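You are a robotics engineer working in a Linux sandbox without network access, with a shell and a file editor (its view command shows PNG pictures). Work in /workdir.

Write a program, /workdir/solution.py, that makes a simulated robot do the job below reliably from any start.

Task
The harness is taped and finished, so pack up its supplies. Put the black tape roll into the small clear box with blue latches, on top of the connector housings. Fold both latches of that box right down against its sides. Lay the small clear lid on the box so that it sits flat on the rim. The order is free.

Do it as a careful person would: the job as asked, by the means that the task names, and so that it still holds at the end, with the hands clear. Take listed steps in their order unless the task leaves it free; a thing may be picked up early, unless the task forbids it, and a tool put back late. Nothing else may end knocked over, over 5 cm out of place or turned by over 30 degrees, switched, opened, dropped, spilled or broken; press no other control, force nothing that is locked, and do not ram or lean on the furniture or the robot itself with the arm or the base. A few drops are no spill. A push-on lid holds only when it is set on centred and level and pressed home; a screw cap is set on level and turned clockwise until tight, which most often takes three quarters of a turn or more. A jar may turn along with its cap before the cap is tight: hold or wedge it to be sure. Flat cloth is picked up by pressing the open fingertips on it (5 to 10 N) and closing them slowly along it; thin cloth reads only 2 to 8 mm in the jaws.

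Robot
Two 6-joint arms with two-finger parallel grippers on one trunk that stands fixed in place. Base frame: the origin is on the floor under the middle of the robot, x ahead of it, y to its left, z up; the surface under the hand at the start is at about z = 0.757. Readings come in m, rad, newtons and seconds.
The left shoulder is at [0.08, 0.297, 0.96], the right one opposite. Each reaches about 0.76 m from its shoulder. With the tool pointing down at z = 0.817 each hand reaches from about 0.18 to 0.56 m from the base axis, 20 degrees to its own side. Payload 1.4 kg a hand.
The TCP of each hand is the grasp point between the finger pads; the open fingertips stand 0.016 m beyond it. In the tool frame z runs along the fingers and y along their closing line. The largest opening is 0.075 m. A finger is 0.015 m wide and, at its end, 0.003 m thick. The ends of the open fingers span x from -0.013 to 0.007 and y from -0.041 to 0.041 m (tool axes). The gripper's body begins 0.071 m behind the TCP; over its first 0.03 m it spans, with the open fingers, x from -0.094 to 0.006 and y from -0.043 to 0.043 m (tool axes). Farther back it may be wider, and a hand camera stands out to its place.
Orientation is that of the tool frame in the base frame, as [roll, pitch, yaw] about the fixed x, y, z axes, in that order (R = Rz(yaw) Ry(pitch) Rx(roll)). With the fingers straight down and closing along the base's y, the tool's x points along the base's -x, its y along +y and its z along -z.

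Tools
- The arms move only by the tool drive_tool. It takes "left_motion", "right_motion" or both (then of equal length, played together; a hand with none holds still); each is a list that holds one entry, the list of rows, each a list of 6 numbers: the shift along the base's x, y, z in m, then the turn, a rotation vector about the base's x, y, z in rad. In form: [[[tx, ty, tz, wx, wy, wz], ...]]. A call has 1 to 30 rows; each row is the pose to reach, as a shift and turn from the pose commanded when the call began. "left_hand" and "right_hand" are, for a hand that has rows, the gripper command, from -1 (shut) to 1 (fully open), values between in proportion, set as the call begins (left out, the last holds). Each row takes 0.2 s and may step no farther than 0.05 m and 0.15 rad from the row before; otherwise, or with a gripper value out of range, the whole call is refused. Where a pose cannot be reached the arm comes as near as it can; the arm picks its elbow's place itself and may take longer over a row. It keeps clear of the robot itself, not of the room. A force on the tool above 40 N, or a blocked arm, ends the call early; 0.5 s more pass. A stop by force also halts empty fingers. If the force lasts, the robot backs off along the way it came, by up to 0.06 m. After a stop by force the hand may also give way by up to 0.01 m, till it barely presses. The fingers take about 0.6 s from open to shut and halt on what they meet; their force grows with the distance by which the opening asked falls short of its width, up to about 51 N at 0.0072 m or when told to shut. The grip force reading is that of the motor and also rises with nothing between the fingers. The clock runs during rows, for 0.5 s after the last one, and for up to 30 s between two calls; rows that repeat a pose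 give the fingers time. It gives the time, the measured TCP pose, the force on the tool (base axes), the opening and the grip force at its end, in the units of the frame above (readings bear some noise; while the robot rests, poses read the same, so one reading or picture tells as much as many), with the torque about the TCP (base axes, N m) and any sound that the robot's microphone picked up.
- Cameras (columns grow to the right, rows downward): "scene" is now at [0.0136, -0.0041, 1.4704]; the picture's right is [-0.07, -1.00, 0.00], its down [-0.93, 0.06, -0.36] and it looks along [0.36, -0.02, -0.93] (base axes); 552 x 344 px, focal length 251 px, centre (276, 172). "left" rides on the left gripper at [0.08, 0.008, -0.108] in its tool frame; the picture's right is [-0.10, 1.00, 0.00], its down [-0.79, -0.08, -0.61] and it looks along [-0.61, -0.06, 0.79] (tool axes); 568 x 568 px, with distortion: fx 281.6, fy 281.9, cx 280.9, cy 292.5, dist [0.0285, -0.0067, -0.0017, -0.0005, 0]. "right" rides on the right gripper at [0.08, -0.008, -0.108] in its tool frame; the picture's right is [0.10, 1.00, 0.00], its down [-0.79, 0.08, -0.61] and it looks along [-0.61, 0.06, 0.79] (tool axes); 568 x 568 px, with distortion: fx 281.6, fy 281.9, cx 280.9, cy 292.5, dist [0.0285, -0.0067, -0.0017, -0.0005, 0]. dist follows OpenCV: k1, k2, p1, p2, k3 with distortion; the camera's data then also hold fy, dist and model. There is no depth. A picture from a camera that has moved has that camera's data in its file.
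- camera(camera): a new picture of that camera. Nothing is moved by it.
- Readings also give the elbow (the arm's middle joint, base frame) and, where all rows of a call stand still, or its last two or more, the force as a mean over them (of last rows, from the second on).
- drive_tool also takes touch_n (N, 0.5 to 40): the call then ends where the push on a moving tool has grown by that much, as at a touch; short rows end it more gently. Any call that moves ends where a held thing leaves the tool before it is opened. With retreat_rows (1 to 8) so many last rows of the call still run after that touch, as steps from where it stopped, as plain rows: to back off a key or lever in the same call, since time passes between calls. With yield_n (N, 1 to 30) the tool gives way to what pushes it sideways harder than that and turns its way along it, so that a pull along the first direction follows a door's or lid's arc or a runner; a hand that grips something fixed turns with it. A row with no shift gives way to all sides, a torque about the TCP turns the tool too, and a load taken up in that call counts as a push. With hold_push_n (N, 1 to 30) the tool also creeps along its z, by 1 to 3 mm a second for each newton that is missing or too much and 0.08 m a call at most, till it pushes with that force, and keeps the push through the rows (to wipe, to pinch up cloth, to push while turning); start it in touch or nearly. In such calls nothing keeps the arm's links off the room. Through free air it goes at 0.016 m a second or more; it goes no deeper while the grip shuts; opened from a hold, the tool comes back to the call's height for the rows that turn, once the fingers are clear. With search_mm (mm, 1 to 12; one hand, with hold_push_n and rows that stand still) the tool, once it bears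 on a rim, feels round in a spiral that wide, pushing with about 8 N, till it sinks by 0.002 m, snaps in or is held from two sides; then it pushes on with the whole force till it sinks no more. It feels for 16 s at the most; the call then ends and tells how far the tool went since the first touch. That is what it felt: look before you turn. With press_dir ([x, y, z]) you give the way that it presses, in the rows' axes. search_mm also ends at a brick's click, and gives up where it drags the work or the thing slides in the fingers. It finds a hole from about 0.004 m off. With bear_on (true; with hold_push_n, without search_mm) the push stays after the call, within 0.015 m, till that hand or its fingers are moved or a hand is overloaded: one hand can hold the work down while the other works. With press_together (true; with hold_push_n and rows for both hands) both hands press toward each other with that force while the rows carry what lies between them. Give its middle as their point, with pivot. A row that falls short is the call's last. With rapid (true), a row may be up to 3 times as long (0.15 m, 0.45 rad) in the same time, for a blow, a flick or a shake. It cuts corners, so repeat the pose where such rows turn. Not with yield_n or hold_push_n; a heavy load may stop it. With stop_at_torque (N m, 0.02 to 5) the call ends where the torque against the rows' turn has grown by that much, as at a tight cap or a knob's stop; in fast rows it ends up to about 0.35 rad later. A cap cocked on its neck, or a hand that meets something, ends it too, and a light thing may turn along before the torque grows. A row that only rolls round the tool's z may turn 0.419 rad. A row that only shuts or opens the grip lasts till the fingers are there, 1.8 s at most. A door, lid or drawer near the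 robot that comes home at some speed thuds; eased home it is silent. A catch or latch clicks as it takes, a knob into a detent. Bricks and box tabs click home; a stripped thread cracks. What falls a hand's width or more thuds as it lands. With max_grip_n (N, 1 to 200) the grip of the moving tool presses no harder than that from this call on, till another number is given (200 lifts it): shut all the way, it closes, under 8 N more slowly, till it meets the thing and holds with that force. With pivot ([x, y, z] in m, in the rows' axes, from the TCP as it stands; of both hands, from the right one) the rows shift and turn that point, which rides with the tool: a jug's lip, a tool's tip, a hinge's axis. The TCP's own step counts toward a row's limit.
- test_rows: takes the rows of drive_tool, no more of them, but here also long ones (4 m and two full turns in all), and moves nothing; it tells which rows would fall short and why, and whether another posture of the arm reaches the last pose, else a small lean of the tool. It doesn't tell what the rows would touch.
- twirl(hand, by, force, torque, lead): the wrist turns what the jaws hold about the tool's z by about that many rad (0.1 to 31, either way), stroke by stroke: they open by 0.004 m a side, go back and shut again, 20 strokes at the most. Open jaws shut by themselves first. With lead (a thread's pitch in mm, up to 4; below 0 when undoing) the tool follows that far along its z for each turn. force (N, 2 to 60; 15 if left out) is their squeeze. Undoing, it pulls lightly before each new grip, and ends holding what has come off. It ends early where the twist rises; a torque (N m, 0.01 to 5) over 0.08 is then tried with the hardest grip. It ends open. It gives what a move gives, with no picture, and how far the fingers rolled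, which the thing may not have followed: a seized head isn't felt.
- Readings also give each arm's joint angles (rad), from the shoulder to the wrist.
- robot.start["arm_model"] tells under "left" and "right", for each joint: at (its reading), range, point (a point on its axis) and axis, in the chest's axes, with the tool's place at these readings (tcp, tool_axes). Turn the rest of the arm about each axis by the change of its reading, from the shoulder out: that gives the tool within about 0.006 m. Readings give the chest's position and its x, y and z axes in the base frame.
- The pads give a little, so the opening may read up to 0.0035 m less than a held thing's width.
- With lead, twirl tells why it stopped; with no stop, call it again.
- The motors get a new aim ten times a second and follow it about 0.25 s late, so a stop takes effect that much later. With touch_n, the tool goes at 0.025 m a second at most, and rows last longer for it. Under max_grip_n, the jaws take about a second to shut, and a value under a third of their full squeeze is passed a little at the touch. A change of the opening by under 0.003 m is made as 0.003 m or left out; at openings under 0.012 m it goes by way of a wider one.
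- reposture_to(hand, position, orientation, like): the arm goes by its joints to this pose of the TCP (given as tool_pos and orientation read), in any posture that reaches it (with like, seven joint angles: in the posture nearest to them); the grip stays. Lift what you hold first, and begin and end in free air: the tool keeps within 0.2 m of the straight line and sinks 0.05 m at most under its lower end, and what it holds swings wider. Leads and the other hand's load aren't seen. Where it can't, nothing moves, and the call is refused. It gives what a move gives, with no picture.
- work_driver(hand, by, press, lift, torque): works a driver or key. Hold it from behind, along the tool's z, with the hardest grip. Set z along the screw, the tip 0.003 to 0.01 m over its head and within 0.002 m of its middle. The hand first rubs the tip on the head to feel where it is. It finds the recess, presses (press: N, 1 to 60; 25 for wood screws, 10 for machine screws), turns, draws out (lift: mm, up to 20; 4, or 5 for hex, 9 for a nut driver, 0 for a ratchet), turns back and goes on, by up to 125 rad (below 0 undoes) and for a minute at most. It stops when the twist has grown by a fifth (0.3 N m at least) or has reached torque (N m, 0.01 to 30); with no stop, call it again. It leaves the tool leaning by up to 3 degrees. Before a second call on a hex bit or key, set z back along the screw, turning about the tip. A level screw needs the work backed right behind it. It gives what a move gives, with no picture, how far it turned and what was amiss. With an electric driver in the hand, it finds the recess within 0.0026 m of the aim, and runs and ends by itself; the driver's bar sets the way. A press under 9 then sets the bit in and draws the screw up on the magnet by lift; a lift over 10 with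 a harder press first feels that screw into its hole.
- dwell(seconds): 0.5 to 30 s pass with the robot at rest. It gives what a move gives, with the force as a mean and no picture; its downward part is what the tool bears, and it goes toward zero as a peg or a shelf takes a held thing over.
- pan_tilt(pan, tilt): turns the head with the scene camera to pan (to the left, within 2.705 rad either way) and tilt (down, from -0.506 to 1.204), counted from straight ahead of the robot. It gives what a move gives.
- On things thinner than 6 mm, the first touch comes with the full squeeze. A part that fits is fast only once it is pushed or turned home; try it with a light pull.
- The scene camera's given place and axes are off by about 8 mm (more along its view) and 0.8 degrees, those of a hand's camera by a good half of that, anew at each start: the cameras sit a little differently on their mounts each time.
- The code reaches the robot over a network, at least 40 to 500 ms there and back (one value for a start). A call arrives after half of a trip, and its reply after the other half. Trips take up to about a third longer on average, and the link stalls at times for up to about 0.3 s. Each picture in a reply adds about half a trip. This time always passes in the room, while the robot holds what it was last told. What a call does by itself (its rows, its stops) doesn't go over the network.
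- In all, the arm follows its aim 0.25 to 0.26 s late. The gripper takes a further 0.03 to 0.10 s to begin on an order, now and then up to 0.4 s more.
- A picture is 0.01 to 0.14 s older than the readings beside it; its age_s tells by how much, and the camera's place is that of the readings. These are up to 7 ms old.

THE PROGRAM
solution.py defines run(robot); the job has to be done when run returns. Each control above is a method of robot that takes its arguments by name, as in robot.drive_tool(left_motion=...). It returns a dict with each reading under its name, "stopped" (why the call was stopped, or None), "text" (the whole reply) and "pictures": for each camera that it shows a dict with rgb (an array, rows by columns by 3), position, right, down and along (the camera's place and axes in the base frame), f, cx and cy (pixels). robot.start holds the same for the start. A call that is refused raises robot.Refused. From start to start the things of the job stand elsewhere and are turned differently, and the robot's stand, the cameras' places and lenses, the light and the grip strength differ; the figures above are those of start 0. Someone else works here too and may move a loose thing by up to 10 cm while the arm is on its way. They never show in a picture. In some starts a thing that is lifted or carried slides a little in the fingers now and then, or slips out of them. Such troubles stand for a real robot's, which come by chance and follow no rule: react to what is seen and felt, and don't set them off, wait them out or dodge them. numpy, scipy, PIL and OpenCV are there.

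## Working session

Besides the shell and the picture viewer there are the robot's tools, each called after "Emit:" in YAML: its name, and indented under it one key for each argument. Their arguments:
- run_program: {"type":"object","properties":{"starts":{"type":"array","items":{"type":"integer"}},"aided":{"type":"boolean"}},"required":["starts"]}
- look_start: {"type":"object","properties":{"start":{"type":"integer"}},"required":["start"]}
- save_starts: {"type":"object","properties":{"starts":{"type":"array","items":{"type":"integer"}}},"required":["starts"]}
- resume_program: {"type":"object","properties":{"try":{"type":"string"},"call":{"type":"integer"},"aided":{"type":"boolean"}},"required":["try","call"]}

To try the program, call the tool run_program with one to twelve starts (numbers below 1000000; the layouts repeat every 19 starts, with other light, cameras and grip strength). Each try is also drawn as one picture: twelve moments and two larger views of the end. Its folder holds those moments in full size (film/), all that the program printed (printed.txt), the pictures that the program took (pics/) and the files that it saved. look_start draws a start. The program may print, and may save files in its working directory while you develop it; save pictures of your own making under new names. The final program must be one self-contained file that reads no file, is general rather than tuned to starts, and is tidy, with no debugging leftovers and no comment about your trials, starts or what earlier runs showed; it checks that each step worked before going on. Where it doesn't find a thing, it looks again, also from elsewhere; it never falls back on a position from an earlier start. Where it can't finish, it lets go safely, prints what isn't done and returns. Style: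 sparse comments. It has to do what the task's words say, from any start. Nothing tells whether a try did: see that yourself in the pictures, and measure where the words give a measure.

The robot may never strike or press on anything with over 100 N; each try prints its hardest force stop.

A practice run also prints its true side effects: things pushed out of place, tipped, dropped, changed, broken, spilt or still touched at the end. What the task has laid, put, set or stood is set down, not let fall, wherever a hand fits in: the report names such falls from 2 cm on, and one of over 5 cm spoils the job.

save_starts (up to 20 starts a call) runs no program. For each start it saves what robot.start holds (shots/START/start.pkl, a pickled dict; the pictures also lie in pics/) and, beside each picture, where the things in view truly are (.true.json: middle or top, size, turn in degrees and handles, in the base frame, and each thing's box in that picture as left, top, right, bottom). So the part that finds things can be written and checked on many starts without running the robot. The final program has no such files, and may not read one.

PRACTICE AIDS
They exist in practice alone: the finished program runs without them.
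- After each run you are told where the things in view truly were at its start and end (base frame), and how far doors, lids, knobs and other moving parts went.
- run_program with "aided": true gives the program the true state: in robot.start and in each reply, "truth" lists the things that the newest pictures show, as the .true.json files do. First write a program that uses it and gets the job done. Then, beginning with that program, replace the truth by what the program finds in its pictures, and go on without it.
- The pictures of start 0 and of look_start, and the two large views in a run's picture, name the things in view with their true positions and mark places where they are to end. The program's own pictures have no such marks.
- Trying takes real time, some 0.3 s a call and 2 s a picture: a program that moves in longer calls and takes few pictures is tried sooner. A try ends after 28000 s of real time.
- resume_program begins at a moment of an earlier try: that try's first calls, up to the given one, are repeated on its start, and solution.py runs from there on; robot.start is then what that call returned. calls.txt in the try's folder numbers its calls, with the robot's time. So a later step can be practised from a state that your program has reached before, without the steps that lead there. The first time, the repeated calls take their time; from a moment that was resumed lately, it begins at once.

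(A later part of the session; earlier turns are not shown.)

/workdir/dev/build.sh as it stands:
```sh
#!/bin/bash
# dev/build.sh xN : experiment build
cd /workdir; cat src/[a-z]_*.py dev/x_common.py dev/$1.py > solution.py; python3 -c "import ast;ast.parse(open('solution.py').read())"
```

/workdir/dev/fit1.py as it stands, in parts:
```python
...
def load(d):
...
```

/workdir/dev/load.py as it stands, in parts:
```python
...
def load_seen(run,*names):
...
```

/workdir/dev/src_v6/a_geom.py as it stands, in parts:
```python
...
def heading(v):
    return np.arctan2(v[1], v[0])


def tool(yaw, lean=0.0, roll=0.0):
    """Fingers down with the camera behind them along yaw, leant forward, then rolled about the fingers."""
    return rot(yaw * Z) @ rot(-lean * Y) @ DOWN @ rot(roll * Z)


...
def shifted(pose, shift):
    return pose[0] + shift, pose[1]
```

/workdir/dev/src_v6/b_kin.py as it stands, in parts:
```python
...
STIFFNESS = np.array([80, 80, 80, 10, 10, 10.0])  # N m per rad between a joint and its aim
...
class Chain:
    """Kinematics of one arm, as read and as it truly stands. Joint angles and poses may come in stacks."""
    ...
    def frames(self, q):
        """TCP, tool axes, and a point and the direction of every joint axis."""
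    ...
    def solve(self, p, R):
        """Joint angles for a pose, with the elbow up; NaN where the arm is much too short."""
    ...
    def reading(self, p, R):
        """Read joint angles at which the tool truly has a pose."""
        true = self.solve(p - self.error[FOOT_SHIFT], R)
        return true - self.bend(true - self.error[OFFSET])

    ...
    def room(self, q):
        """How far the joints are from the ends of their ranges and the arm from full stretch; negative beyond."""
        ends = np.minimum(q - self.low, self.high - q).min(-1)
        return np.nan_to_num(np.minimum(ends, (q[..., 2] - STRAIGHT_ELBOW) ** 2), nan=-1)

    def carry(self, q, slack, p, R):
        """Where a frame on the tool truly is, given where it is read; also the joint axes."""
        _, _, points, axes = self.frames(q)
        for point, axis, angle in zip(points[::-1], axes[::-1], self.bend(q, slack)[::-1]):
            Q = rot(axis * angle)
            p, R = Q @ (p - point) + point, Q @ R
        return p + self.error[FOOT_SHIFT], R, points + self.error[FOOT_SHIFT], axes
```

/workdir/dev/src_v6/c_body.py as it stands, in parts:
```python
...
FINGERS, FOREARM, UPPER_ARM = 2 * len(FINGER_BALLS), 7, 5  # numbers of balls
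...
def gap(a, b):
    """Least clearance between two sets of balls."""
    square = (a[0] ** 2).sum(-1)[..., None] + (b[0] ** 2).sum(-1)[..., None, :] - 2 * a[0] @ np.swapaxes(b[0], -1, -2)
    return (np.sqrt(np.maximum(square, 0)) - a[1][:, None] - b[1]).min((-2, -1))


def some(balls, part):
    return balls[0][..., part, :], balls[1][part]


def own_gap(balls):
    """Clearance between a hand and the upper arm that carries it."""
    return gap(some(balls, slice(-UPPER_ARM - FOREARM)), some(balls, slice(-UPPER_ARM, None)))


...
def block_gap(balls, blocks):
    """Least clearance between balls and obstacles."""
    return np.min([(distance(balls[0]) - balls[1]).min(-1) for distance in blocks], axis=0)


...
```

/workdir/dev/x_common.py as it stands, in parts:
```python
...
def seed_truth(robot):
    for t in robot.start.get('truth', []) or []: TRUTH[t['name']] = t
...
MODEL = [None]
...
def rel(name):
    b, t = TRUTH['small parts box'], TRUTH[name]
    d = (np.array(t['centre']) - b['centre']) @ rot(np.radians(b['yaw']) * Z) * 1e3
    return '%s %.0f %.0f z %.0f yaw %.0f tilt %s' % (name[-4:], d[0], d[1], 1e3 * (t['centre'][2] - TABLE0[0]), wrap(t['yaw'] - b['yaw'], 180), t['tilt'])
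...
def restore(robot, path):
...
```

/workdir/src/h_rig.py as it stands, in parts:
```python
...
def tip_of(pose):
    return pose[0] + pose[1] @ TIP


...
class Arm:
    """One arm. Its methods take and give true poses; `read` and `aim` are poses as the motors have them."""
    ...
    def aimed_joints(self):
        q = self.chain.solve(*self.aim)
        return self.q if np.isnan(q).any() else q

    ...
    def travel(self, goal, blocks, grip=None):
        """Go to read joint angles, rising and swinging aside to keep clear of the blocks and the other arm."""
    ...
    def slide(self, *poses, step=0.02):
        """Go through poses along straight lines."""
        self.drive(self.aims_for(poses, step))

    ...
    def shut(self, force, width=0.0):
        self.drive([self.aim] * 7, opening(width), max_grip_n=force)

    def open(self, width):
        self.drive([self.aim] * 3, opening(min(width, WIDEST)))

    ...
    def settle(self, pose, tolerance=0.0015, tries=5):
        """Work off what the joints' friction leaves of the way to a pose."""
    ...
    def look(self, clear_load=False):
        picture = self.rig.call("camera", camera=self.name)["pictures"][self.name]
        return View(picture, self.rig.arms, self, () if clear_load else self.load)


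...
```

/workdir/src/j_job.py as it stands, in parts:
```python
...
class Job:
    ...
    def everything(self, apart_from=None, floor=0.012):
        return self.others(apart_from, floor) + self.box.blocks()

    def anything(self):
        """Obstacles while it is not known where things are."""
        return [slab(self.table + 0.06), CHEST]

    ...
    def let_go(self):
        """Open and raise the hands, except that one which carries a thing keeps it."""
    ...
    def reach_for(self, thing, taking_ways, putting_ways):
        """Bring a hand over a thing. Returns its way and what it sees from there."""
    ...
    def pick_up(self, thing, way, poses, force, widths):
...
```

View /workdir/dev/a.png

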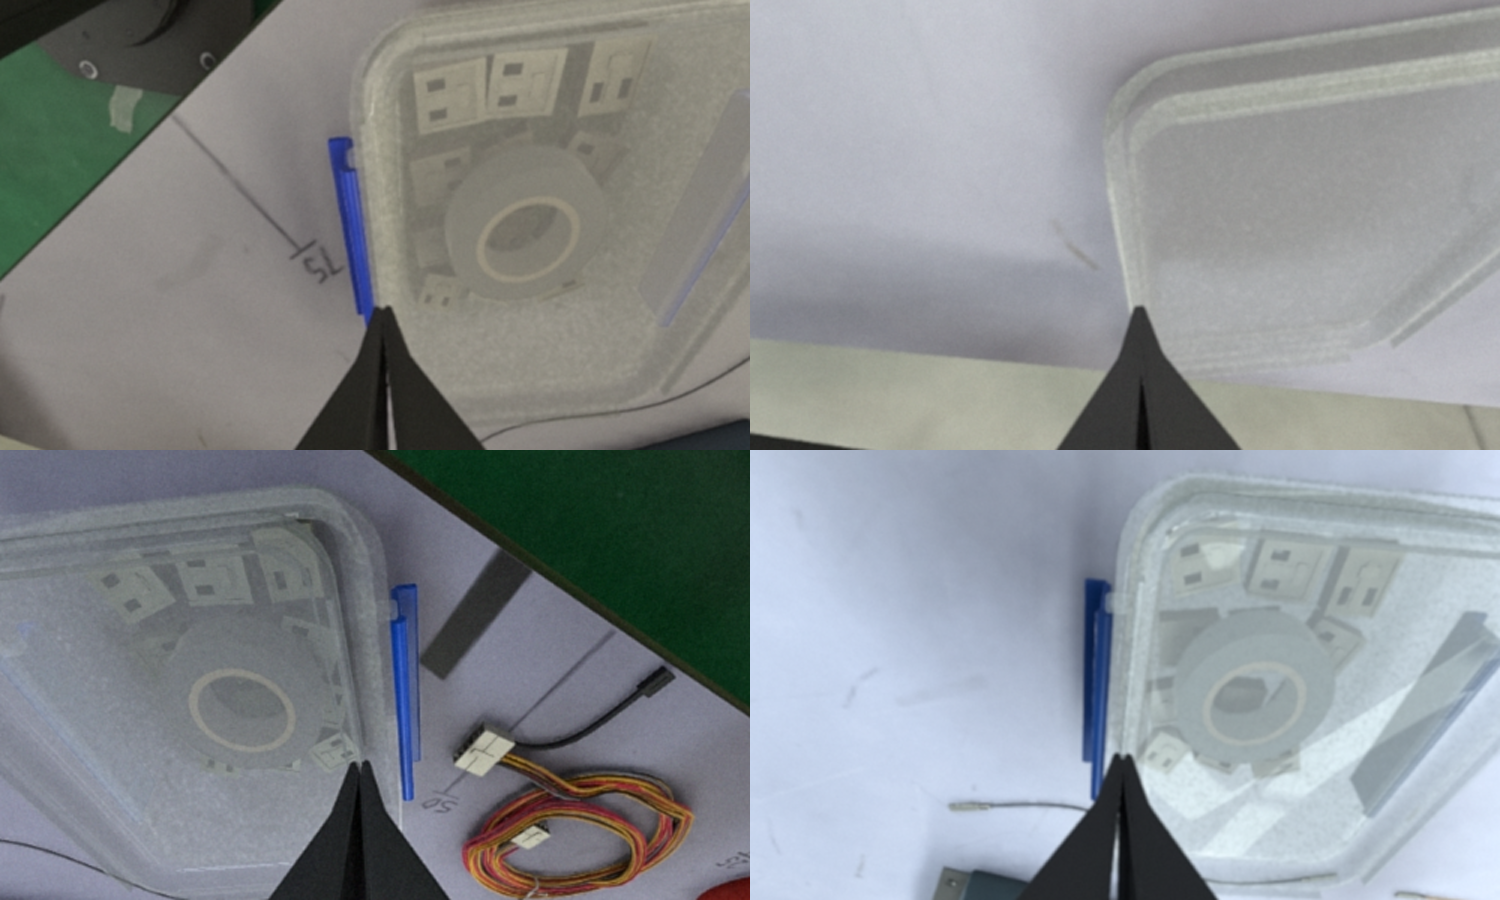

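```bash
cd /workdir && sed -n 352,368p runs/043_start14/calls.txt | cut -c1-200; cat dev/x13.py | head -40; cat src/b_kin.py src/c_body.py
```

```text
352 664.7 s camera
353 668.7 s drive_tool
354 671.9 s drive_tool
355 677.4 s drive_tool
356 681.6 s drive_tool
357 681.7 s camera
358 682.7 s drive_tool
359 683.5 s drive_tool
360 684.5 s drive_tool
361 685.7 s drive_tool
362 686.7 s drive_tool
363 687.5 s drive_tool
364 689.4 s drive_tool
365 690.3 s drive_tool
366 691.1 s drive_tool
367 691.9 s drive_tool
368 694.9 s drive_tool


def run(robot):
    job = restore(robot, '/workdir/runs/038_start6/obs1.pkl')
    job.check_latch = lambda *a: None
    import types
    relax = Arm.relax
    def stop(arm): raise Setback('stop')
    Arm.relax = stop
    try:
        job.sweep_latch(0)
    except Setback as e: print(e)
    w = job.way; out = job.box.out(0); A = np.c_[out, np.cross(Z, out), Z]
    print(w.arm.name, w.cost, 'z', w.poses[1][1][:, 2] @ A, 'x', w.poses[1][1][:, 0] @ A, 'tip', (tip_of(w.poses[1]) - job.box.hinge(0)) @ A, (w.arm.tip - job.box.hinge(0)) @ A, w.arm.pose[1][:, 2] @ A)
    snapshot(job, 'end')


# ---------------------------------------------------------------- arm kinematics

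# Errors of an arm: joint offsets, sag under gravity, gear play, the camera's turn and shift on its mount,
# and the shift of the arm's foot.
OFFSET, SAG, PLAY = slice(0, 6), slice(6, 12), slice(12, 18)
MOUNT_TURN, MOUNT_SHIFT, FOOT_SHIFT = slice(18, 21), slice(21, 24), slice(24, 27)
ERROR_MEAN = np.r_[np.zeros(6), [0, 0.0008, 0, 0.006, 0.005, 0.01], [-0.0022] + [-0.0003] * 5, np.zeros(9)]
ERROR_SPREAD = np.r_[[0.012] * 3, [0.05] * 3, [1e-6, 0.001, 0.002, 0.006, 0.006, 0.01], [0.0015] * 6, [0.007] * 6,
                     [0.01] * 3]
LINK_MASS = np.array([0.0, 1.0, 1.0, 0.4, 0.4, 0.7])
STIFFNESS = np.array([80, 80, 80, 10, 10, 10.0])  # N m per rad between a joint and its aim
FLEX = 0.00025  # m per N by which the fingertips give without the motors seeing it
TIP = np.array([-0.001, 0.0, 0.016])  # between the fingertips, in the tool frame
HOME = np.array([0, 0, np.pi / 2, 0, np.pi / 2, 0])  # upper arm upright, the rest straight ahead
STRAIGHT_ELBOW = 0.24


class Chain:
    """Kinematics of one arm, as read and as it truly stands. Joint angles and poses may come in stacks."""

    def __init__(self, model, chest):
        self.at = np.array(model["at"])[JOINTS]
        self.points = np.array(model["point"])[JOINTS] + chest
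        self.axes = unit(np.array(model["axis"])[JOINTS])
        self.low, self.high = np.array(model["range"])[JOINTS].T
        self.tcp = np.array(model["tcp"]) + chest
        self.tool_axes = square_up(np.array(model["tool_axes"]).T)
        self.home = self.frames(HOME)
        self.error = ERROR_MEAN.copy()

    def frames(self, q):
        """TCP, tool axes, and a point and the direction of every joint axis."""
        R, t = np.tile(np.eye(3), q.shape[:-1] + (1, 1)), 0.0
        points, axes = [], []
        for i, K in enumerate(skew(self.axes)):
            points.append(R @ self.points[i] + t)
            axes.append(R @ self.axes[i])
            angle = (q[..., i] - self.at[i])[..., None, None]
            R = R @ (np.eye(3) + np.sin(angle) * K + (1 - np.cos(angle)) * K @ K)
            t = points[-1] - R @ self.points[i]
        return R @ self.tcp + t, R @ self.tool_axes, np.stack(points, -2), np.stack(axes, -2)

    def solve(self, p, R):
        """Joint angles for a pose, with the elbow up; NaN where the arm is much too short."""
        tcp, tool_axes, points, axes = self.home
        R = R @ tool_axes.T
        wrist = p + R @ (np.r_[points[4, 0], points[5, 1:]] - tcp) - points[0]
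        pan = np.arctan2(wrist[..., 1], wrist[..., 0])
        c, s = np.cos(pan)[..., None], np.sin(pan)[..., None]
        ahead, left = c * R[..., 0, :] + s * R[..., 1, :], c * R[..., 1, :] - s * R[..., 0, :]
        pitch = np.arctan2(-R[..., 2, 0], ahead[..., 0])
        shoulder, upper, fore, palm = np.diff(points[:5], axis=0)
        far = np.hypot(wrist[..., 0], wrist[..., 1]) - shoulder[0] - palm[0] * np.cos(pitch)
        up = wrist[..., 2] - shoulder[2] + palm[0] * np.sin(pitch)
        a, b = upper[2], np.hypot(fore[0], fore[2])
        cosine = (far ** 2 + up ** 2 - a * a - b * b) / (2 * a * b)
        elbow = np.arccos(np.where(cosine < 1.06, np.clip(cosine, -1, 0.995), np.nan))
        q2 = np.arctan2(far, up) - np.arctan2(b * np.sin(elbow), a + b * np.cos(elbow))
        q3 = elbow - np.arctan2(fore[0], fore[2])
        turns = [pan * axes[0, 2], q2, q3, pitch - q2 - q3, np.arcsin(np.clip(left[..., 0], -1, 1)) * axes[4, 2],
                 np.arctan2(-left[..., 2], left[..., 1]) * axes[5, 0]]
        return HOME + np.stack(turns, -1)

    def gravity(self, q):
        p, _, points, axes = self.frames(q)
        middles = (points + np.concatenate([points[..., 1:, :], p[..., None, :]], -2)) / 2
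        borne = np.triu(np.ones((6, 6))) * LINK_MASS
        moment = borne @ middles - borne.sum(1)[:, None] * points
        return -9.8 * (axes[..., 0] * moment[..., 1] - axes[..., 1] * moment[..., 0])

    def bend(self, q, slack=0.0):
        """True joint angles less the read ones."""
        e = self.error
        return e[OFFSET] + e[SAG] * self.gravity(q) + e[PLAY] * slack

    def reading(self, p, R):
        """Read joint angles at which the tool truly has a pose."""
        true = self.solve(p - self.error[FOOT_SHIFT], R)
        return true - self.bend(true - self.error[OFFSET])

    def strained(self, q, force):
        """Aimed joint angles at which the arm, standing at q, pushes with a force at its fingertips."""
        p, R, points, axes = self.frames(q)
        return q + np.cross(axes, (p + R @ TIP)[..., None, :] - points) @ force / STIFFNESS

    def room(self, q):
        """How far the joints are from the ends of their ranges and the arm from full stretch; negative beyond."""
        ends = np.minimum(q - self.low, self.high - q).min(-1)
        return np.nan_to_num(np.minimum(ends, (q[..., 2] - STRAIGHT_ELBOW) ** 2), nan=-1)

    def carry(self, q, slack, p, R):
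        """Where a frame on the tool truly is, given where it is read; also the joint axes."""
        _, _, points, axes = self.frames(q)
        for point, axis, angle in zip(points[::-1], axes[::-1], self.bend(q, slack)[::-1]):
            Q = rot(axis * angle)
            p, R = Q @ (p - point) + point, Q @ R
        return p + self.error[FOOT_SHIFT], R, points + self.error[FOOT_SHIFT], axes


# ---------------------------------------------------------------- the robot's shape

# Sections of a finger in the tool frame: z, x of the slanted edge, thickness. The straight edge is at x = 0.006.
FINGER = np.array([[0.016, -0.008, 0.003], [0.008, -0.015, 0.004], [0.0, -0.021, 0.005], [-0.01, -0.03, 0.0075],
                   [-0.022, -0.041, 0.012], [-0.038, -0.06, 0.018], [-0.056, -0.092, 0.024]])
FINGER_BALLS = np.array([[x, t / 2, min(z, 0.0145), t / 2] for z, edge, t in FINGER
                         for x in np.linspace(edge + t / 2, 0.006 - t / 2, 3 if z > -0.03 else 5)])
HAND_BALLS = np.array([[x, y, -0.079, 0.017] for x in (-0.08, -0.056, -0.032, -0.008) for y in (-0.028, 0, 0.028)]
                      + [[-0.044, 0, z, 0.032] for z in (-0.11, -0.14, -0.17)]
                      + [[-0.082, 0, -0.1, 0.018], [0.005, 0, -0.12, 0.013], [0.035, 0, -0.12, 0.014],
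                         [0.08, 0, -0.117, 0.028]])
FINGERS, FOREARM, UPPER_ARM = 2 * len(FINGER_BALLS), 7, 5  # numbers of balls


def finger_balls(width):
    one = FINGER_BALLS + [0, width / 2, 0, 0]
    return np.r_[one, one * [1, -1, 1, 1]]


def hand_balls(p, R, width):
    """Centres and radii of balls that fill the fingers (first) and the rest of the hand."""
    balls = np.r_[finger_balls(width), HAND_BALLS]
    return p[..., None, :] + balls[:, :3] @ np.swapaxes(R, -1, -2), balls[:, 3]


def arm_balls(chain, q, width):
    """The same for a whole arm at read joint angles."""
    p, R, points, axes = chain.frames(q + chain.bend(q))
    centres, radii = hand_balls(p, R, width)
    shoulder, elbow, wrist, motor = (points[..., i, :] for i in (1, 2, 3, 4))
    up = axes[..., 4, :] * chain.home[3][4, 2]
    crook = 0.06 * np.cross(unit(wrist - elbow), axes[..., 2, :])
    links = [(motor + 0.008 * up, 0.04), (motor + 0.028 * up, 0.038), (wrist, 0.058), (elbow, 0.06)]
    links += [(wrist + (elbow + crook - wrist) * s, 0.044) for s in np.linspace(0.14, 0.86, 6)]
    links += [(shoulder + (elbow - shoulder) * s, 0.05) for s in np.linspace(0, 0.8, UPPER_ARM)]
    centres = np.concatenate([centres, np.stack([c for c, _ in links], -2)], -2)
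    return centres + chain.error[FOOT_SHIFT], np.r_[radii, [r for _, r in links]]


def gap(a, b):
    """Least clearance between two sets of balls."""
    square = (a[0] ** 2).sum(-1)[..., None] + (b[0] ** 2).sum(-1)[..., None, :] - 2 * a[0] @ np.swapaxes(b[0], -1, -2)
    return (np.sqrt(np.maximum(square, 0)) - a[1][:, None] - b[1]).min((-2, -1))


def some(balls, part):
    return balls[0][..., part, :], balls[1][part]


def own_gap(balls):
    """Clearance between a hand and the upper arm that carries it."""
    return gap(some(balls, slice(-UPPER_ARM - FOREARM)), some(balls, slice(-UPPER_ARM, None)))


def block(middle, axes, half):
    """An obstacle: the distance of points from a block."""
    def distance(points):
        beyond = np.abs((points - middle) @ axes) - half
        return np.linalg.norm(np.maximum(beyond, 0), axis=-1) + np.minimum(beyond.max(-1), 0)

    return distance


def slab(top):
    return lambda points: points[..., 2] - top


def block_gap(balls, blocks):
    """Least clearance between balls and obstacles."""
    return np.min([(distance(balls[0]) - balls[1]).min(-1) for distance in blocks], axis=0)


CHEST = block([0.04, 0, 0.7], np.eye(3), [0.12, 0.42, 0.205])
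```

```bash
cd /workdir && cat > dev/x15.py <<'E'


def run(robot):
    job = restore(robot, '/workdir/runs/043_start14/obs4.pkl')
    drive = Arm.drive
    def logged(arm, aims, grip=None, **o):
        drive(arm, aims, grip, **o)
        aim = tip_of(arm.chain.carry(arm.aimed_joints(), 0, *arm.aim)[:2])
        print(job.rig.ncalls, arm.name, 'tip', ((arm.tip - lid.centre) @ lid.axes * 1e3).round(1), 'aim', ((aim - lid.centre) @ lid.axes * 1e3).round(1), 'w', arm.width, arm.force, 'lag', ((arm.aimed_joints() - arm.q) * 1e3).round())
    Arm.drive = logged; lid = job.lid
    try:
        way, view = job.reach_for(job.lid, lid_taking_ways, lid_putting_ways)
        print('goal', (tip_of(way.poses[1]) - lid.centre) @ lid.axes * 1e3)
        job.pick_up(job.lid, way, way.poses, 25, (0.1, 0.009))
    except Setback as e: print(e)
    arm = way.arm
    arm.open(0.026); arm.slide(way.poses[0]); arm.shut(25)
    out = lid.axes[:, 0] * np.sign((way.poses[0][0] - lid.centre) @ lid.axes[:, 0])
    for d in (0.013, -0.013, -0.04):
        print('probe', d)
        arm.slide(shifted(way.poses[0], d * out))
        for z in np.arange(0.012, -0.024, -0.005):
            arm.slide(shifted(way.poses[1], d * out + z * Z), step=0.003)
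        arm.look(); print(rel('small box lid'))
        arm.slide(shifted(way.poses[0], d * out))
E
bash dev/build.sh x15
```

```text
(no output)
```

Emit:
resume_program:
  try: "043_start14"
  call: 354
  aided: true

```text
start 14: the program crashed; ended at 724 s after 41 calls; force stops 0; side effects: none; picture: runs/044_start14/film.png
truly, at the start (base frame, m): left latch of the small parts box middle [0.621, 0.1, 0.828], turned to 180.0 degrees (shut 0.0, open 180.0); right latch of the small parts box middle [0.536, 0.007, 0.828], turned to 180.0 degrees (shut 0.0, open 180.0); insulating tape middle [0.673, -0.061, 0.776], turned 31.0 degrees; small parts box middle [0.578, 0.053, 0.792], turned -132.0 degrees; small box lid middle [0.369, -0.139, 0.775], turned 168.0 degrees; small box rim top [0.578, 0.053, 0.82], turned -132.0 degrees; connector housing middle [0.524, 0.062, 0.774], turned 156.0 degrees; connector housing middle [0.545, 0.084, 0.774], turned 135.0 degrees; connector housing middle [0.565, 0.107, 0.774], turned -131.0 degrees; connector housing middle [0.547, 0.041, 0.774], turned -34.0 degrees; connector housing middle [0.567, 0.064, 0.774], turned -113.0 degrees; connector housing middle [0.588, 0.086, 0.774], turned 116.0 degrees; connector housing middle [0.569, 0.021, 0.774], turned -23.0 degrees; 6-way harness connector middle [0.604, 0.193, 0.77], turned -133.0 degrees; small black harness plug middle [0.584, 0.277, 0.768], turned 133.0 degrees; connector housing middle [0.59, 0.043, 0.774], turned -133.0 degrees
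truly, at the end (base frame, m): left latch of the small parts box middle [0.618, 0.099, 0.799], turned to -0.0 degrees (shut 0.0, open 180.0); right latch of the small parts box middle [0.523, 0.01, 0.799], turned to -0.0 degrees (shut 0.0, open 180.0); insulating tape middle [0.574, 0.055, 0.788], turned 46.0 degrees; small parts box middle [0.571, 0.054, 0.792], turned -137.0 degrees; small box lid middle [0.437, -0.211, 0.775], turned 167.0 degrees; small box rim top [0.571, 0.054, 0.82], turned -137.0 degrees; grey lead terminal farther from the olive bench middle [0.582, -0.196, 0.766], turned 167.0 degrees; grey lead middle [0.664, -0.091, 0.766]; tester power switch middle [0.692, -0.242, 0.842], turned to -22.0 degrees (shut -22.0, open 22.0); test button middle [0.729, -0.21, 0.831], slid to -0.0 (shut 0.0, open 0.004); 6-way harness connector middle [0.604, 0.193, 0.77], turned -133.0 degrees; tub of small plug housings middle [0.714, -0.472, 0.789], turned -134.0 degrees
truly, parts that move: left latch of the small parts box turns from 0 (shut) to 180 (open) degrees: 180 at the start, -0 to 180 on the way, -0 at the end; right latch of the small parts box turns from 0 (shut) to 180 (open) degrees: 180 at the start, -0 to 180 on the way, -0 at the end; tester power switch turns from -22 (shut) to 22 (open) degrees: -22 at the start, -22 to -22 on the way, -22 at the end; test button slides from 0 (shut) to 4 (open) mm: -0 at the start, -0 to -0 on the way, -0 at the end
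3.   1.]
25 left tip [72.8 -1.8  5. ] aim [71.8 -0.5  1.2] w 0.0 [-4.2  5.1  1. ] lag [  4.  22. -30.  13.   3.   1.]
26 left tip [72.4 -1.9  3.7] aim [71.5  0.3 -3.7] w 0.0 [-4.   4.6  2.9] lag [  4.  25. -21.  -4.   3.   1.]
27 left tip [71.8 -2.5  3.5] aim [71.4  0.5 -9.1] w 0.0 [-2.1  4.2  3.7] lag [  2.  31. -13. -21.   3.   1.]
28 left tip [72.9 -1.5  3.1] aim [ 72.1  -0.8 -15.4] w 0.0 [ 0.8 -0.3  6.2] lag [  4.  38.  -3. -32.   4.   1.]
 lid 277 99 z 10 yaw -56 tilt 0
30 left tip [70.9 -2.6 38.9] aim [69.2  2.3 54.4] w 0.0 [ 5.4 -6.1 -2.2] lag [  2. -20. -16.  11.   1.   1.]
probe -0.013
31 left tip [45.9 -2.6 40.2] aim [45.7 -2.8 38.8] w 0.0 [-5.9  6.9 -0.4] lag [ -1.  44. -86.  48.  -3.   3.]
32 left tip [48.2 -6.1 11.9] aim [48.2 -1.6 16.4] w 0.0 [-3.3  5.8 -0.6] lag [  2.  21. -62.  31.   1.   9.]
33 left tip [46.5 -2.8 14.1] aim [45.7 -0.3 19.8] w 0.0 [ 6.1 -7.8 -1.8] lag [  3.  12. -49.  29.   1.   6.]
34 left tip [47.  -2.9 11.5] aim [45.6  0.5 14.7] w 0.0 [-3.2  5.5 -0.4] lag [  4.  12. -39.  14.   1.   6.]
35 left tip [42.1  0.7  8.5] aim [44.7  1.2  9.3] w 0.0 [  9.4 -10.6  -0.1] lag [  4.   6. -19.  19.   1.   6.]
36 left tip [44.5 -1.1  8.3] aim [46.8 -0.6  5.2] w 0.0 [-5.   7.4  0.2] lag [  4.  19. -27.  19.   1.   6.]
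37 left tip [42.7  0.8  7.7] aim [46.2  0.  -3.9] w 0.0 [-1.1  2.2  2.4] lag [  4.  25. -11.   2.   1.   6.]
38 left tip [41.2 -0.5  6.4] aim [ 48.3  -1.8 -13.2] w 0.0 [ 4.1 -4.4  5.8] lag [  2.  43. -15.   7.   1.   6.]
39 left tip [38.9  5.   6.8] aim [ 45.6  -0.2 -13.9] w 0.0 [ 4.2 -3.7  5.3] lag [ 3. 36. -3.  7.  8.  6.]
 lid 279 105 z 10 yaw -56 tilt 0
41 left tip [47.7 -2.8 38.1] aim [47.2 -1.6 38.5] w 0.0 [ 3.  -3.1 -0.1] lag [  4.  42. -88.  47.   4.   6.]
probe -0.04
Traceback (most recent call last):
  File "solution.py", line 2092, in run
    arm.slide(shifted(way.poses[0], d * out))
    ~~~~~~~~~^^^^^^^^^^^^^^^^^^^^^^^^^^^^^^^^
  File "solution.py", line 1207, in slide
    self.drive(self.aims_for(poses, step))
               ~~~~~~~~~~~~~^^^^^^^^^^^^^
  File "solution.py", line 1199, in aims_for
    new = self.joints_for(pose)
  File "solution.py", line 1117, in joints_for
    raise Setback(f"a pose is out of the {self.name} arm's reach")
<run_path>.Setback: a pose is out of the left arm's reach
```

```bash
cd /workdir && head -30 runs/044_start14/printed.txt | cut -c1-150
```

```text
2 left tip [57.5 -3.  38.3] aim [59.8 -1.5 36.7] w 0.0263 [ 1.4 -1.5  0.8] lag [  2.  21. -35.  25.   1.   0.]
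goal [58.  -0.  14.5]
4 left tip [58.3 -3.8 42.7] aim [58.6 -0.5 42.5] w 0.0263 [-3.6  5.1  0. ] lag [  2.  27. -53.  30.   1.   1.]
5 left tip [56.1 -2.1 45.3] aim [57.4  0.6 43.2] w 0.0263 [-1.1 -0.2  0.1] lag [  2.  25. -45.  26.   3.   1.]
6 left tip [56.4 -0.9 44.9] aim [57.2  0.  42. ] w 0.0263 [ 6.  -7.5 -0.2] lag [  1.  24. -42.  25.   2.   1.]
7 left tip [60.  -4.4 22.2] aim [59.6 -0.9 26.4] w 0.0263 [ 1.  -1.2  0.1] lag [  2.   2. -19.   9.   1.   1.]
8 left tip [57.2 -3.5 26.9] aim [56.8  1.6 34.1] w 0.0263 [-7.2  9.8 -1.4] lag [  3.   4. -32.  16.   1.   1.]
9 left tip [56.4 -1.6 31.1] aim [55.6  2.7 37.9] w 0.0263 [-2.9  5.  -1.2] lag [  2.   5. -31.  16.   1.   1.]
10 left tip [56.4 -1.6 31.2] aim [55.6  2.7 38. ] w 0.0263 [-2.3  4.4 -1.1] lag [  2.   4. -30.  16.   0.   1.]
11 left tip [59.  -3.3  8.1] aim [61.  -2.3  4.6] w 0.0263 [ 3.7 -4.9  1.7] lag [  2.  20. -28.  19.  -0.   1.]
12 left tip [57.5 -2.2 14.3] aim [58.8 -0.3 11. ] w 0.0263 [-6.7  7.6  1.3] lag [  3.  19. -26.  13.  -1.   1.]
13 left tip [54.9 -0.3 14.9] aim [56.3  1.8 11.8] w 0.0263 [ 3.2 -4.3 -0.3] lag [  3.  12. -15.   5.  -1.   1.]
14 left tip [57.1 -2.1  8.2] aim [58.   0.4 11.8] w 0.0263 [ 4.7 -4.5  1.5] lag [  2.   4. -25.  19.  -1.   1.]
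15 left tip [56.3 -1.8  8.4] aim [58.   0.4 11.8] w 0.0052 [ 4.8 -6.5 -0.1] lag [  3.   9. -32.  28.   1.   1.]
grasped  l tipz 8.4  lid 277 99 z 10 yaw -56 tilt 0 w 5.2 F [ 5. -6. -0.] | box [0.571, 0.054] -137.0 tilt 0
the fingers missed what they were to take
17 left tip [58.8 -2.3  9.2] aim [58.   0.4 11.8] w 0.0263 [-6.4  7.5  0.9] lag [  5.   9. -29.  16.  -1.   2.]
18 left tip [58.4 -3.6 37.7] aim [56.7  2.6 54.6] w 0.0263 [-2.4  3.2 -3.5] lag [  3.  -9. -40.  23.   1.   4.]
19 left tip [56.7 -1.8 45.7] aim [56.7  2.6 54.6] w 0.0 [ 6.3 -5.3 -0.7] lag [  3.   2. -33.  20.   1.   2.]
probe 0.013
20 left tip [72.9 -3.4 38.8] aim [71.7  2.  50. ] w 0.0 [ 8.6 -9.6 -0.3] lag [  5. -14. -13.   1.   6.  11.]
21 left tip [73.4 -3.6 20.7] aim [73.9 -2.4 16.7] w 0.0 [ 2.  -2.2  0.6] lag [  2.  21. -27.  14.   3.   4.]
22 left tip [73.8 -2.3 18.5] aim [71.7 -0.4 16.2] w 0.0 [-5.1  6.7  0.7] lag [  4.  19. -28.  10.   3.   3.]
23 left tip [70.5  0.8 16.8] aim [71.2  0.7 11.5] w 0.0 [-0.1  0.4  1.5] lag [ 4. 14. -9.  3.  3.  2.]
24 left tip [71.1 -2.4  8.1] aim [73.1 -1.   5.5] w 0.0 [ 1.1 -0.8  0.3] lag [  2.  14. -20.  13.   3.   1.]
25 left tip [72.8 -1.8  5. ] aim [71.8 -0.5  1.2] w 0.0 [-4.2  5.1  1. ] lag [  4.  22. -30.  13.   3.   1.]
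26 left tip [72.4 -1.9  3.7] aim [71.5  0.3 -3.7] w 0.0 [-4.   4.6  2.9] lag [  4.  25. -21.  -4.   3.   1.]
27 left tip [71.8 -2.5  3.5] aim [71.4  0.5 -9.1] w 0.0 [-2.1  4.2  3.7] lag [  2.  31. -13. -21.   3.   1.]
28 left tip [72.9 -1.5  3.1] aim [ 72.1  -0.8 -15.4] w 0.0 [ 0.8 -0.3  6.2] lag [  4.  38.  -3. -32.   4.   1.]
 lid 277 99 z 10 yaw -56 tilt 0
```

```bash
cd /workdir && export OMP_NUM_THREADS=1 OPENBLAS_NUM_THREADS=1; cat > dev/t51.py <<'E'
exec(open('/workdir/dev/load.py').read())
for run in ('043_start14','043_start16'):
  L=[]
  for label,v,T,O,D in load_seen(run,*['obs%d'%n for n in range(0,16)]):
    p,R=v.chain.frames(v.q)[:2]
    L.append(np.r_[v.q[2],(p-v.tool_pose[0])*1e3,(v.chain.solve(*v.tool_pose)-v.q)*1e3])
    if label=='grasped':print(label,v.q.round(2).tolist(),L[-1])
  print(np.abs(L).max(0),np.std(L,0))
E
python3 dev/t51.py; grep -n "TEXT" runs/043_start14/log.txt | cut -c1-200
```

```text
grasped [0.39, 1.27, 0.68, 0.45, 1.59, -0.04] [ 0.7 -0.  -0.2 -0.  -0.1  1.8 -3.7  2.6 -2.1 -0.6]
grasped [0.93, 1.19, 0.7, 0.83, 1.16, -0.8] [ 0.7 -0.4  0.1 -0.6 -0.   0.4 -3.3  2.   1.5  1. ]
grasped [0.9, 1.01, 1.15, 0.45, 1.02, -0.77] [ 1.1 -0.1 -0.3 -0.1 -0.4 -0.2 -0.9  3.  -0.1 -1.1]
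grasped [0.54, 0.98, 0.89, 0.88, 1.45, -0.28] [ 0.9 -0.1 -0.4  0.2 -0.7 -1.7  4.  -2.8  0.4  0.9]
[ 2.5  0.7  0.8  0.9  2.7  7.2 14.8  8.2  2.7  2.7] [0.5 0.2 0.3 0.3 0.7 1.5 2.7 1.9 1.1 1. ]
grasped [-0.05, 0.81, 1.5, 0.7, 0.86, -1.4] [ 1.5 -0.2 -0.5 -0.3  1.1 -1.3  1.2 -2.6  0.2  2. ]
grasped [0.86, 1.08, 0.91, 0.99, 1.71, 0.63] [ 0.9  0.4 -0.1 -0.1  0.7 -0.9  1.2  0.3  0.6  0.1]
grasped [0.31, 0.8, 1.18, 0.96, 1.64, 0.16] [ 1.2 -0.2  0.4 -0.3  0.9 -0.  -1.1 -0.4  0.3 -1.2]
[2.4 0.7 0.7 1.  2.8 3.7 6.7 5.3 2.3 3.3] [0.5 0.3 0.3 0.3 0.8 1.2 2.  1.7 0.9 1.1]
```

```bash
cd /workdir && cat dev/lag.py | head -20; cat > dev/x16.py <<'E'


def run(robot):
    seed_truth(robot); MODEL[0] = {k: robot.start[k] for k in ('arm_model', 'chest position')}
    job = Job(robot); rng = np.random.default_rng(1); data = []
    drive = Arm.drive
    def logged(arm, aims, grip=None, **o):
        drive(arm, aims, grip, **o); r = job.rig.last
        data.append((tag, arm.q, arm.aim, arm.read, np.r_[r[arm.name + '_force'], r[arm.name + '_moment']]))
    Arm.drive = logged; tag = None
    job.let_go(); arm = job.rig.left
    n = 0
    while n < 40:
        p = np.r_[rng.uniform(0.33, 0.65), rng.uniform(-0.2, 0.3), 0.9]
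        pose = p, tool(heading(p - arm.chain.points[0]) + rng.uniform(-1, 1), rng.uniform(0, 0.6))
        q = arm.chain.reading(*shifted(pose, 0.03 * Z))
        if not (arm.chain.room(q) > 0.08 and arm.chain.room(arm.chain.reading(*pose)) > 0.08): continue
        n += 1
        try:
            tag = (n, 'travel', pose); arm.travel(q, job.anything())
            tag = (n, 'slide', pose); arm.slide(pose, step=0.008)
            tag = (n, 'settle', pose); arm.settle(pose, 0.001, 5)
            tag = (n, 'wait', pose); arm.drive([arm.aim] * 5)
        except Setback as e: print(e)
    pickle.dump((data, MODEL[0]), open('data.pkl', 'wb'))
E
bash dev/build.sh x16
```

```text
exec(open('dev/load.py').read())
for d in ['runs/004_start0','runs/004_start2','runs/004_start17']:
    D=pickle.load(open(d+'/log.pkl','rb'))
    for h in HANDS:
        ch=Chain(D['model'][h],np.array([0,0,0.96]));L=[r for r in D['log'] if r['h']==h and r['tag'] in('view','step')]
        rows=[]
        for a,r in zip(L,L[1:]):
            qc=ch.solve(*r['cmd'],r['q']);qr=ch.solve(*r['read'],r['q'])
            s=0.75
            pm=a['cmd'][0]+(r['cmd'][0]-a['cmd'][0])*s;Rm=rot(rotvec(r['cmd'][1]@a['cmd'][1].T)*s)@a['cmd'][1]
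            qm=ch.solve(pm,Rm,r['q'])
            if qc is None or qr is None or qm is None: print('none',r['q'],r['cmd'][0]);continue
            rows.append((r['tag']=='view',qc-qr,qc-qm,r['q']-a['q'],ch.gravity(r['q'])))
        big=np.array([r[0] for r in rows]);C,E,dq,G=[np.array([r[i] for r in rows]) for i in(1,2,3,4)]
        print(d,h)
        for j in range(6):
            o=''
            for name,m in(('big',big&(np.abs(E[:,j])>0.02)&(E[:,j]*dq[:,j]>0)),('small',~big&(np.abs(dq[:,j])>0.0025)&(np.abs(dq[:,j])<0.05))):
                if m.sum()<5: continue
                A=np.c_[np.sign(dq[m,j]),np.ones(m.sum())];x=np.linalg.lstsq(A,C[m,j],rcond=None)[0]
```

Emit:
run_program:
  starts: [14]
  aided: true

```text
start 14: the program ran to its end; ended at 402 s after 299 calls; force stops 0; side effects: none; picture: runs/045_start14/film.png
truly, at the start (base frame, m): left latch of the small parts box middle [0.621, 0.1, 0.828], turned to 180.0 degrees (shut 0.0, open 180.0); right latch of the small parts box middle [0.536, 0.007, 0.828], turned to 180.0 degrees (shut 0.0, open 180.0); insulating tape middle [0.673, -0.061, 0.776], turned 31.0 degrees; small parts box middle [0.578, 0.053, 0.792], turned -132.0 degrees; small box lid middle [0.369, -0.139, 0.775], turned 168.0 degrees; small box rim top [0.578, 0.053, 0.82], turned -132.0 degrees; connector housing middle [0.524, 0.062, 0.774], turned 156.0 degrees; connector housing middle [0.545, 0.084, 0.774], turned 135.0 degrees; connector housing middle [0.565, 0.107, 0.774], turned -131.0 degrees; connector housing middle [0.547, 0.041, 0.774], turned -34.0 degrees; connector housing middle [0.567, 0.064, 0.774], turned -113.0 degrees; connector housing middle [0.588, 0.086, 0.774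], turned 116.0 degrees; connector housing middle [0.569, 0.021, 0.774], turned -23.0 degrees; 6-way harness connector middle [0.604, 0.193, 0.77], turned -133.0 degrees; small black harness plug middle [0.584, 0.277, 0.768], turned 133.0 degrees; connector housing middle [0.59, 0.043, 0.774], turned -133.0 degrees
truly, at the end (base frame, m): left latch of the small parts box middle [0.621, 0.1, 0.828], turned to 180.0 degrees (shut 0.0, open 180.0); right latch of the small parts box middle [0.536, 0.007, 0.828], turned to 180.0 degrees (shut 0.0, open 180.0); insulating tape middle [0.673, -0.061, 0.776], turned 31.0 degrees; small parts box middle [0.578, 0.053, 0.792], turned -132.0 degrees; small box lid middle [0.369, -0.139, 0.775], turned 168.0 degrees; small box rim top [0.578, 0.053, 0.82], turned -132.0 degrees; connector housing middle [0.545, 0.084, 0.774], turned 135.0 degrees; connector housing middle [0.565, 0.107, 0.774], turned -131.0 degrees; connector housing middle [0.524, 0.062, 0.774], turned 156.0 degrees; 6-way harness connector middle [0.604, 0.193, 0.77], turned -133.0 degrees; connector housing middle [0.567, 0.064, 0.774], turned -113.0 degrees; connector housing middle [0.588, 0.086, 0.774], turned 116.0 degrees; connector housing middle [0.547, 0.041, 0.774], turned -34.0 degrees; small black harness plug middle [0.584, 0.277, 0.768], turned 133.0 degrees; black-sleeved harness branch middle [0.606, 0.241, 0.767]; connector housing middle [0.59, 0.043, 0.774], turned -133.0 degrees
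truly, parts that move: left latch of the small parts box turns from 0 (shut) to 180 (open) degrees: 180 at the start, 180 to 180 on the way, 180 at the end; right latch of the small parts box turns from 0 (shut) to 180 (open) degrees: 180 at the start, 180 to 180 on the way, 180 at the end
```

```bash
cd /workdir && export OMP_NUM_THREADS=1 OPENBLAS_NUM_THREADS=1; cat > dev/t52.py <<'E'
exec(open('/workdir/dev/load.py').read())
data,M=pickle.load(open('/workdir/runs/%s/data.pkl'%sys.argv[1],'rb'))
ch=Chain(M['arm_model']['left'],np.array(M['chest position']))
A=[];B=[];Q=[];seq={}
for (n,tag,pose),q,aim,read,W in data:
    p,R,pts,ax=ch.frames(q)
    tau=np.cross(ax,p-pts)@W[:3]+ax@W[3:]
    A.append(ch.solve(*aim)-ch.solve(*read));B.append(-tau/STIFFNESS);Q.append(q)
    e=(tip_of(ch.carry(q,0,*read)[:2])-tip_of(pose))*1e3
    if tag!='travel':seq.setdefault(n,[q[2]]).append(np.linalg.norm(e))
A,B,Q=map(np.array,(A,B,Q))
for lo,hi in((0,0.8),(0.8,1.0),(1.0,1.3),(1.3,3)):
    m=(Q[:,2]>lo)&(Q[:,2]<hi);print(lo,hi,m.sum(),'diff mean',((A-B)[m].mean(0)*1e3),'sd',((A-B)[m].std(0)*1e3),'B sd',B[m].std(0)*1e3,'B 90%',np.percentile(np.abs(B[m]),90,axis=0)*1e3)
for s in sorted(seq.values()):print(np.array(s))
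E
python3 dev/t52.py 045_start14
```

```text
Traceback (most recent call last):
  File "/workdir/dev/t52.py", line 5, in <module>
    for (n,tag,pose),q,aim,read,W in data:
        ^^^^^^^^^^^^
TypeError: cannot unpack non-iterable NoneType object
```

```bash
cd /workdir && export OMP_NUM_THREADS=1 OPENBLAS_NUM_THREADS=1; sed -i 's/^ch=Chain/data=[d for d in data if d[0]];ch=Chain/' dev/t52.py; python3 dev/t52.py 045_start14
```

```text
0 0.8 2 diff mean [  2.2  17.7   7.8 137.7  -9.5  22.6] sd [  0.7  14.   10.8 148.8   5.4  14.7] B sd [  1.2  12.3  19.5 143.    0.2  10.7] B 90% [  4.3  16.2  31.1 249.1  15.2  25.1]
0.8 1.0 21 diff mean [-1.3  4.1 -1.7 25.9  0.3 -6.3] sd [  4.   26.9  20.  185.7   9.8  14.6] B sd [  3.9  13.2  25.8 182.   11.7  13.5] B 90% [  6.   17.8  39.2 274.   16.   24.5]
1.0 1.3 70 diff mean [-0.2 -2.2 -0.4  4.5  0.6  4.3] sd [  3.6  17.2  16.6 127.4   9.8  13.2] B sd [  3.3  10.6  19.6 125.1  10.4  13.7] B 90% [  5.7  16.8  32.1 212.1  16.8  21.5]
1.3 3 194 diff mean [-0.6 -4.4 -2.1 -6.6  0.4  2.6] sd [ 3.1 10.8 11.7 78.5 10.1 10.1] B sd [ 2.8  6.9 14.  78.  10.3  9.1] B 90% [  4.5  11.4  21.9 128.8  17.   15.1]
[0.8 3.3 1.5 2.5 2.8 1.2 1.3]
[0.9 4.9 1.2 1.2]
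[1.  2.1 1.5 1.6 1.  0.9 0.9]
[1.  1.8 4.2 0.3 0.3 0.3 0.3 0.3]
[1.  3.  1.  1.6 0.4 0.3]
[1.  4.  1.8 3.8 1.9 1.5 1.6 1.7]
[1.1 2.7 2.1 2.2 3.5 1.  1.4 1.2]
[1.1 2.  2.7 0.8 0.5 3.4 2.5 2.6]
[1.1 4.5 4.1 4.7 1.8 1.3 3.4 3.4]
[1.1 1.3 1.3 1.9 1.1 0.8 1.  1.3]
[1.2 0.8 3.6 1.9 1.1 1.2 1.6 1.6]
[1.2 3.5 3.4 1.1 1.1]
[1.3 1.  6.1 0.9 0.6]
[1.4 1.8 2.4 2.4 1.4 1.3 1.9 2.1]
[1.4 1.6 3.2 2.2 1.8 1.3 1.8 1.7]
[1.4 3.3 0.6 1.2 0.9 0.9 0.9 0.9]
[1.4 1.3 1.6 1.  0.9]
[1.4 2.6 3.4 1.8 2.7 0.9 0.9 0.9]
[1.4 1.  0.7]
[1.5 1.3 3.2 2.4 0.8 0.6 0.7 1.3]
[1.5 2.5 2.3 0.7 0.7]
[1.5 3.  3.7 1.4 2.1 1.3 1.  1. ]
[1.5 5.1 3.6 1.9 1.3 1.3 1.1 1.1]
[1.6 3.4 4.5 1.5 1.4]
[1.6 2.8 1.9 1.8 1.9 1.9 2.1 2.1]
[1.6 2.2 3.4 1.6 1.8 1.2 1.2 1.2]
[1.6 2.1 1.5 0.7 0.7 0.7 0.7 0.7]
[1.6 3.3 2.6 0.9 1.  1.  1.  1. ]
[1.6 3.1 3.7 1.4 3.7 2.8 2.1 2.1]
[1.7 3.2 1.9 1.8 2.1 1.7 1.8 1.8]
[1.7 2.4 3.  3.8 1.9 1.9 1.3 1.3]
[1.8 2.4 4.3 0.6 0.6 1.2 2.3 2.3]
[1.8 3.9 5.1 0.9 1.6 2.9 1.9 2.1]
[1.9 5.6 2.4 1.2 1.1 1.1 1.1 1.1]
[1.9 3.2 4.6 2.8 1.1 1.2]
[2.  2.8 1.5 3.1 2.6 1.2 1.4 1.3]
[2.  2.5 3.8 1.4 1.9 1.9 2.7 2.7]
[2.1 2.9 3.  1.4 1.1 1.1 1.1 1.1]
[2.3 2.5 2.3 1.7 1.  1. ]
[2.4 3.3 2.1 2.4 2.7 1.9 1.5 1.6]
```

```bash
cd /workdir && cat > dev/x15.py <<'E'


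def run(robot):
    job = restore(robot, '/workdir/runs/043_start13/obs0.pkl')
    for arm in job.arms:
        other, balls = job.rig.other(arm), arm.balls(arm.q)
        print(arm.name, arm.q.tolist(), arm.width, arm.tip - [0, 0, job.table], arm.chain.room(arm.q), arm.chain.low, arm.chain.high)
        print([block_gap(some(balls, slice(-UPPER_ARM)), [b]) for b in job.everything()], own_gap(balls), gap(balls, other.balls(other.q)))
E
bash dev/build.sh x15
```

```text
(no output)
```

Emit:
resume_program:
  try: "043_start13"
  call: 146
  aided: true

```text
start 13: the program ran to its end; ended at 280 s after 0 calls; force stops 0; side effects: small box is still touched; picture: runs/046_start13/film.png
truly, at the start (base frame, m): left latch of the small parts box middle [0.524, 0.163, 0.823], turned to 180.0 degrees (shut 0.0, open 180.0); right latch of the small parts box middle [0.476, 0.047, 0.823], turned to 180.0 degrees (shut 0.0, open 180.0); insulating tape middle [0.705, -0.119, 0.769], turned -23.0 degrees; small parts box middle [0.5, 0.105, 0.787], turned -113.0 degrees; small box lid middle [0.46, -0.168, 0.769], turned -164.0 degrees; small box rim top [0.5, 0.105, 0.814], turned -113.0 degrees; connector housing middle [0.446, 0.095, 0.768], turned 175.0 degrees; connector housing middle [0.474, 0.083, 0.768], turned -14.0 degrees; connector housing middle [0.458, 0.123, 0.768], turned 154.0 degrees; connector housing middle [0.502, 0.071, 0.768], turned -4.0 degrees; connector housing middle [0.486, 0.111, 0.768], turned -94.0 degrees; connector housing middle [0.53, 0.059, 0.768], turned -136.0 degrees; connector housing middle [0.47, 0.151, 0.768], turned -112.0 degrees; connector housing middle [0.514, 0.099, 0.768], turned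 -113.0 degrees; connector housing middle [0.498, 0.139, 0.768], turned 136.0 degrees; connector housing middle [0.542, 0.087, 0.768], turned -44.0 degrees
truly, at the end (base frame, m): left latch of the small parts box middle [0.521, 0.174, 0.793], turned to -0.0 degrees (shut 0.0, open 180.0); right latch of the small parts box middle [0.459, 0.046, 0.814], turned to 110.9 degrees (shut 0.0, open 180.0); insulating tape middle [0.705, -0.119, 0.769], turned -23.0 degrees; small parts box middle [0.493, 0.115, 0.787], turned -116.0 degrees; small box lid middle [0.46, -0.168, 0.769], turned -164.0 degrees; small box rim top [0.493, 0.115, 0.814], turned -116.0 degrees; connector housing middle [0.535, 0.094, 0.768], turned -46.0 degrees; connector housing middle [0.548, 0.122, 0.768], turned -2.0 degrees; connector housing middle [0.522, 0.067, 0.768], turned -139.0 degrees; connector housing middle [0.508, 0.107, 0.768], turned -116.0 degrees; connector housing middle [0.521, 0.134, 0.768], turned 41.0 degrees; connector housing middle [0.495, 0.08, 0.768], turned -7.0 degrees; connector housing middle [0.48, 0.12, 0.768], turned -97.0 degrees; connector housing middle [0.493, 0.148, 0.768], turned 133.0 degrees; connector housing middle [0.467, 0.093, 0.768], turned -17.0 degrees; connector housing middle [0.453, 0.134, 0.768], turned 151.0 degrees
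truly, parts that move: left latch of the small parts box turns from 0 (shut) to 180 (open) degrees: 180 at the start, -0 to 180 on the way, -0 at the end; right latch of the small parts box turns from 0 (shut) to 180 (open) degrees: 180 at the start, 110.9 to 180 on the way, 110.9 at the end
left [1.112, 0.693, 2.068, -0.468, 2.806, -0.609] 0.0465 [0.4023 0.0267 0.0952] 0.3006899999999999 [-2.5831 -1.5359  0.0349 -1.5359  0.0349 -2.0595] [3.0194 2.0595 3.0543 1.5359 3.1067 2.0595]
[np.float64(0.05685237256645516), np.float64(0.015841672880179382), np.float64(0.34494725996865844), np.float64(0.3024655020245705), np.float64(0.08500780934571917), np.float64(0.16058296291930532), np.float64(0.05694702383963723), np.float64(0.05678631454122577), np.float64(0.14743243363748984), np.float64(0.15648503488645937), np.float64(0.05296039363887539), np.float64(0.08124839000300943)] 0.13605139783384096 0.02135326299495327
right [0.552, 1.218, 0.801, 0.396, 1.077, -0.269] 0.0027 [0.5661 0.1041 0.0339] 0.3147210000000001 [-2.5831 -1.5359  0.0349 -1.5359  0.0349 -2.0595] [3.0194 2.0595 3.0543 1.5359 3.1067 2.0595]
[np.float64(0.017715332588446653), np.float64(0.12633170254684056), np.float64(0.21379702195059966), np.float64(0.14474812634278136), np.float64(0.03161774718924891), np.float64(0.022660905039866036), np.float64(0.10121338445564891), np.float64(0.028167251911750995), np.float64(-0.0007158624564812767), np.float64(0.02942801222763706), np.float64(0.016825787583361923), np.float64(0.014649019953400138)] 0.19039783993795933 0.021353262994953277
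```

```bash
cd /workdir && tail -8 runs/043_start13/calls.txt; ls runs/043_start13/film
```

```text
139 270.4 s drive_tool
140 271.8 s drive_tool
141 272.8 s drive_tool
142 272.8 s camera
143 276.1 s drive_tool
144 277.4 s drive_tool
145 278.6 s drive_tool
146 279.8 s drive_tool
00_0s.png
01_13s.png
02_24s.png
03_48s.png
04_69s.png
05_82s.png
06_105s.png
07_143s.png
08_177s.png
09_212s.png
10_238s.png
11_280s.png
```

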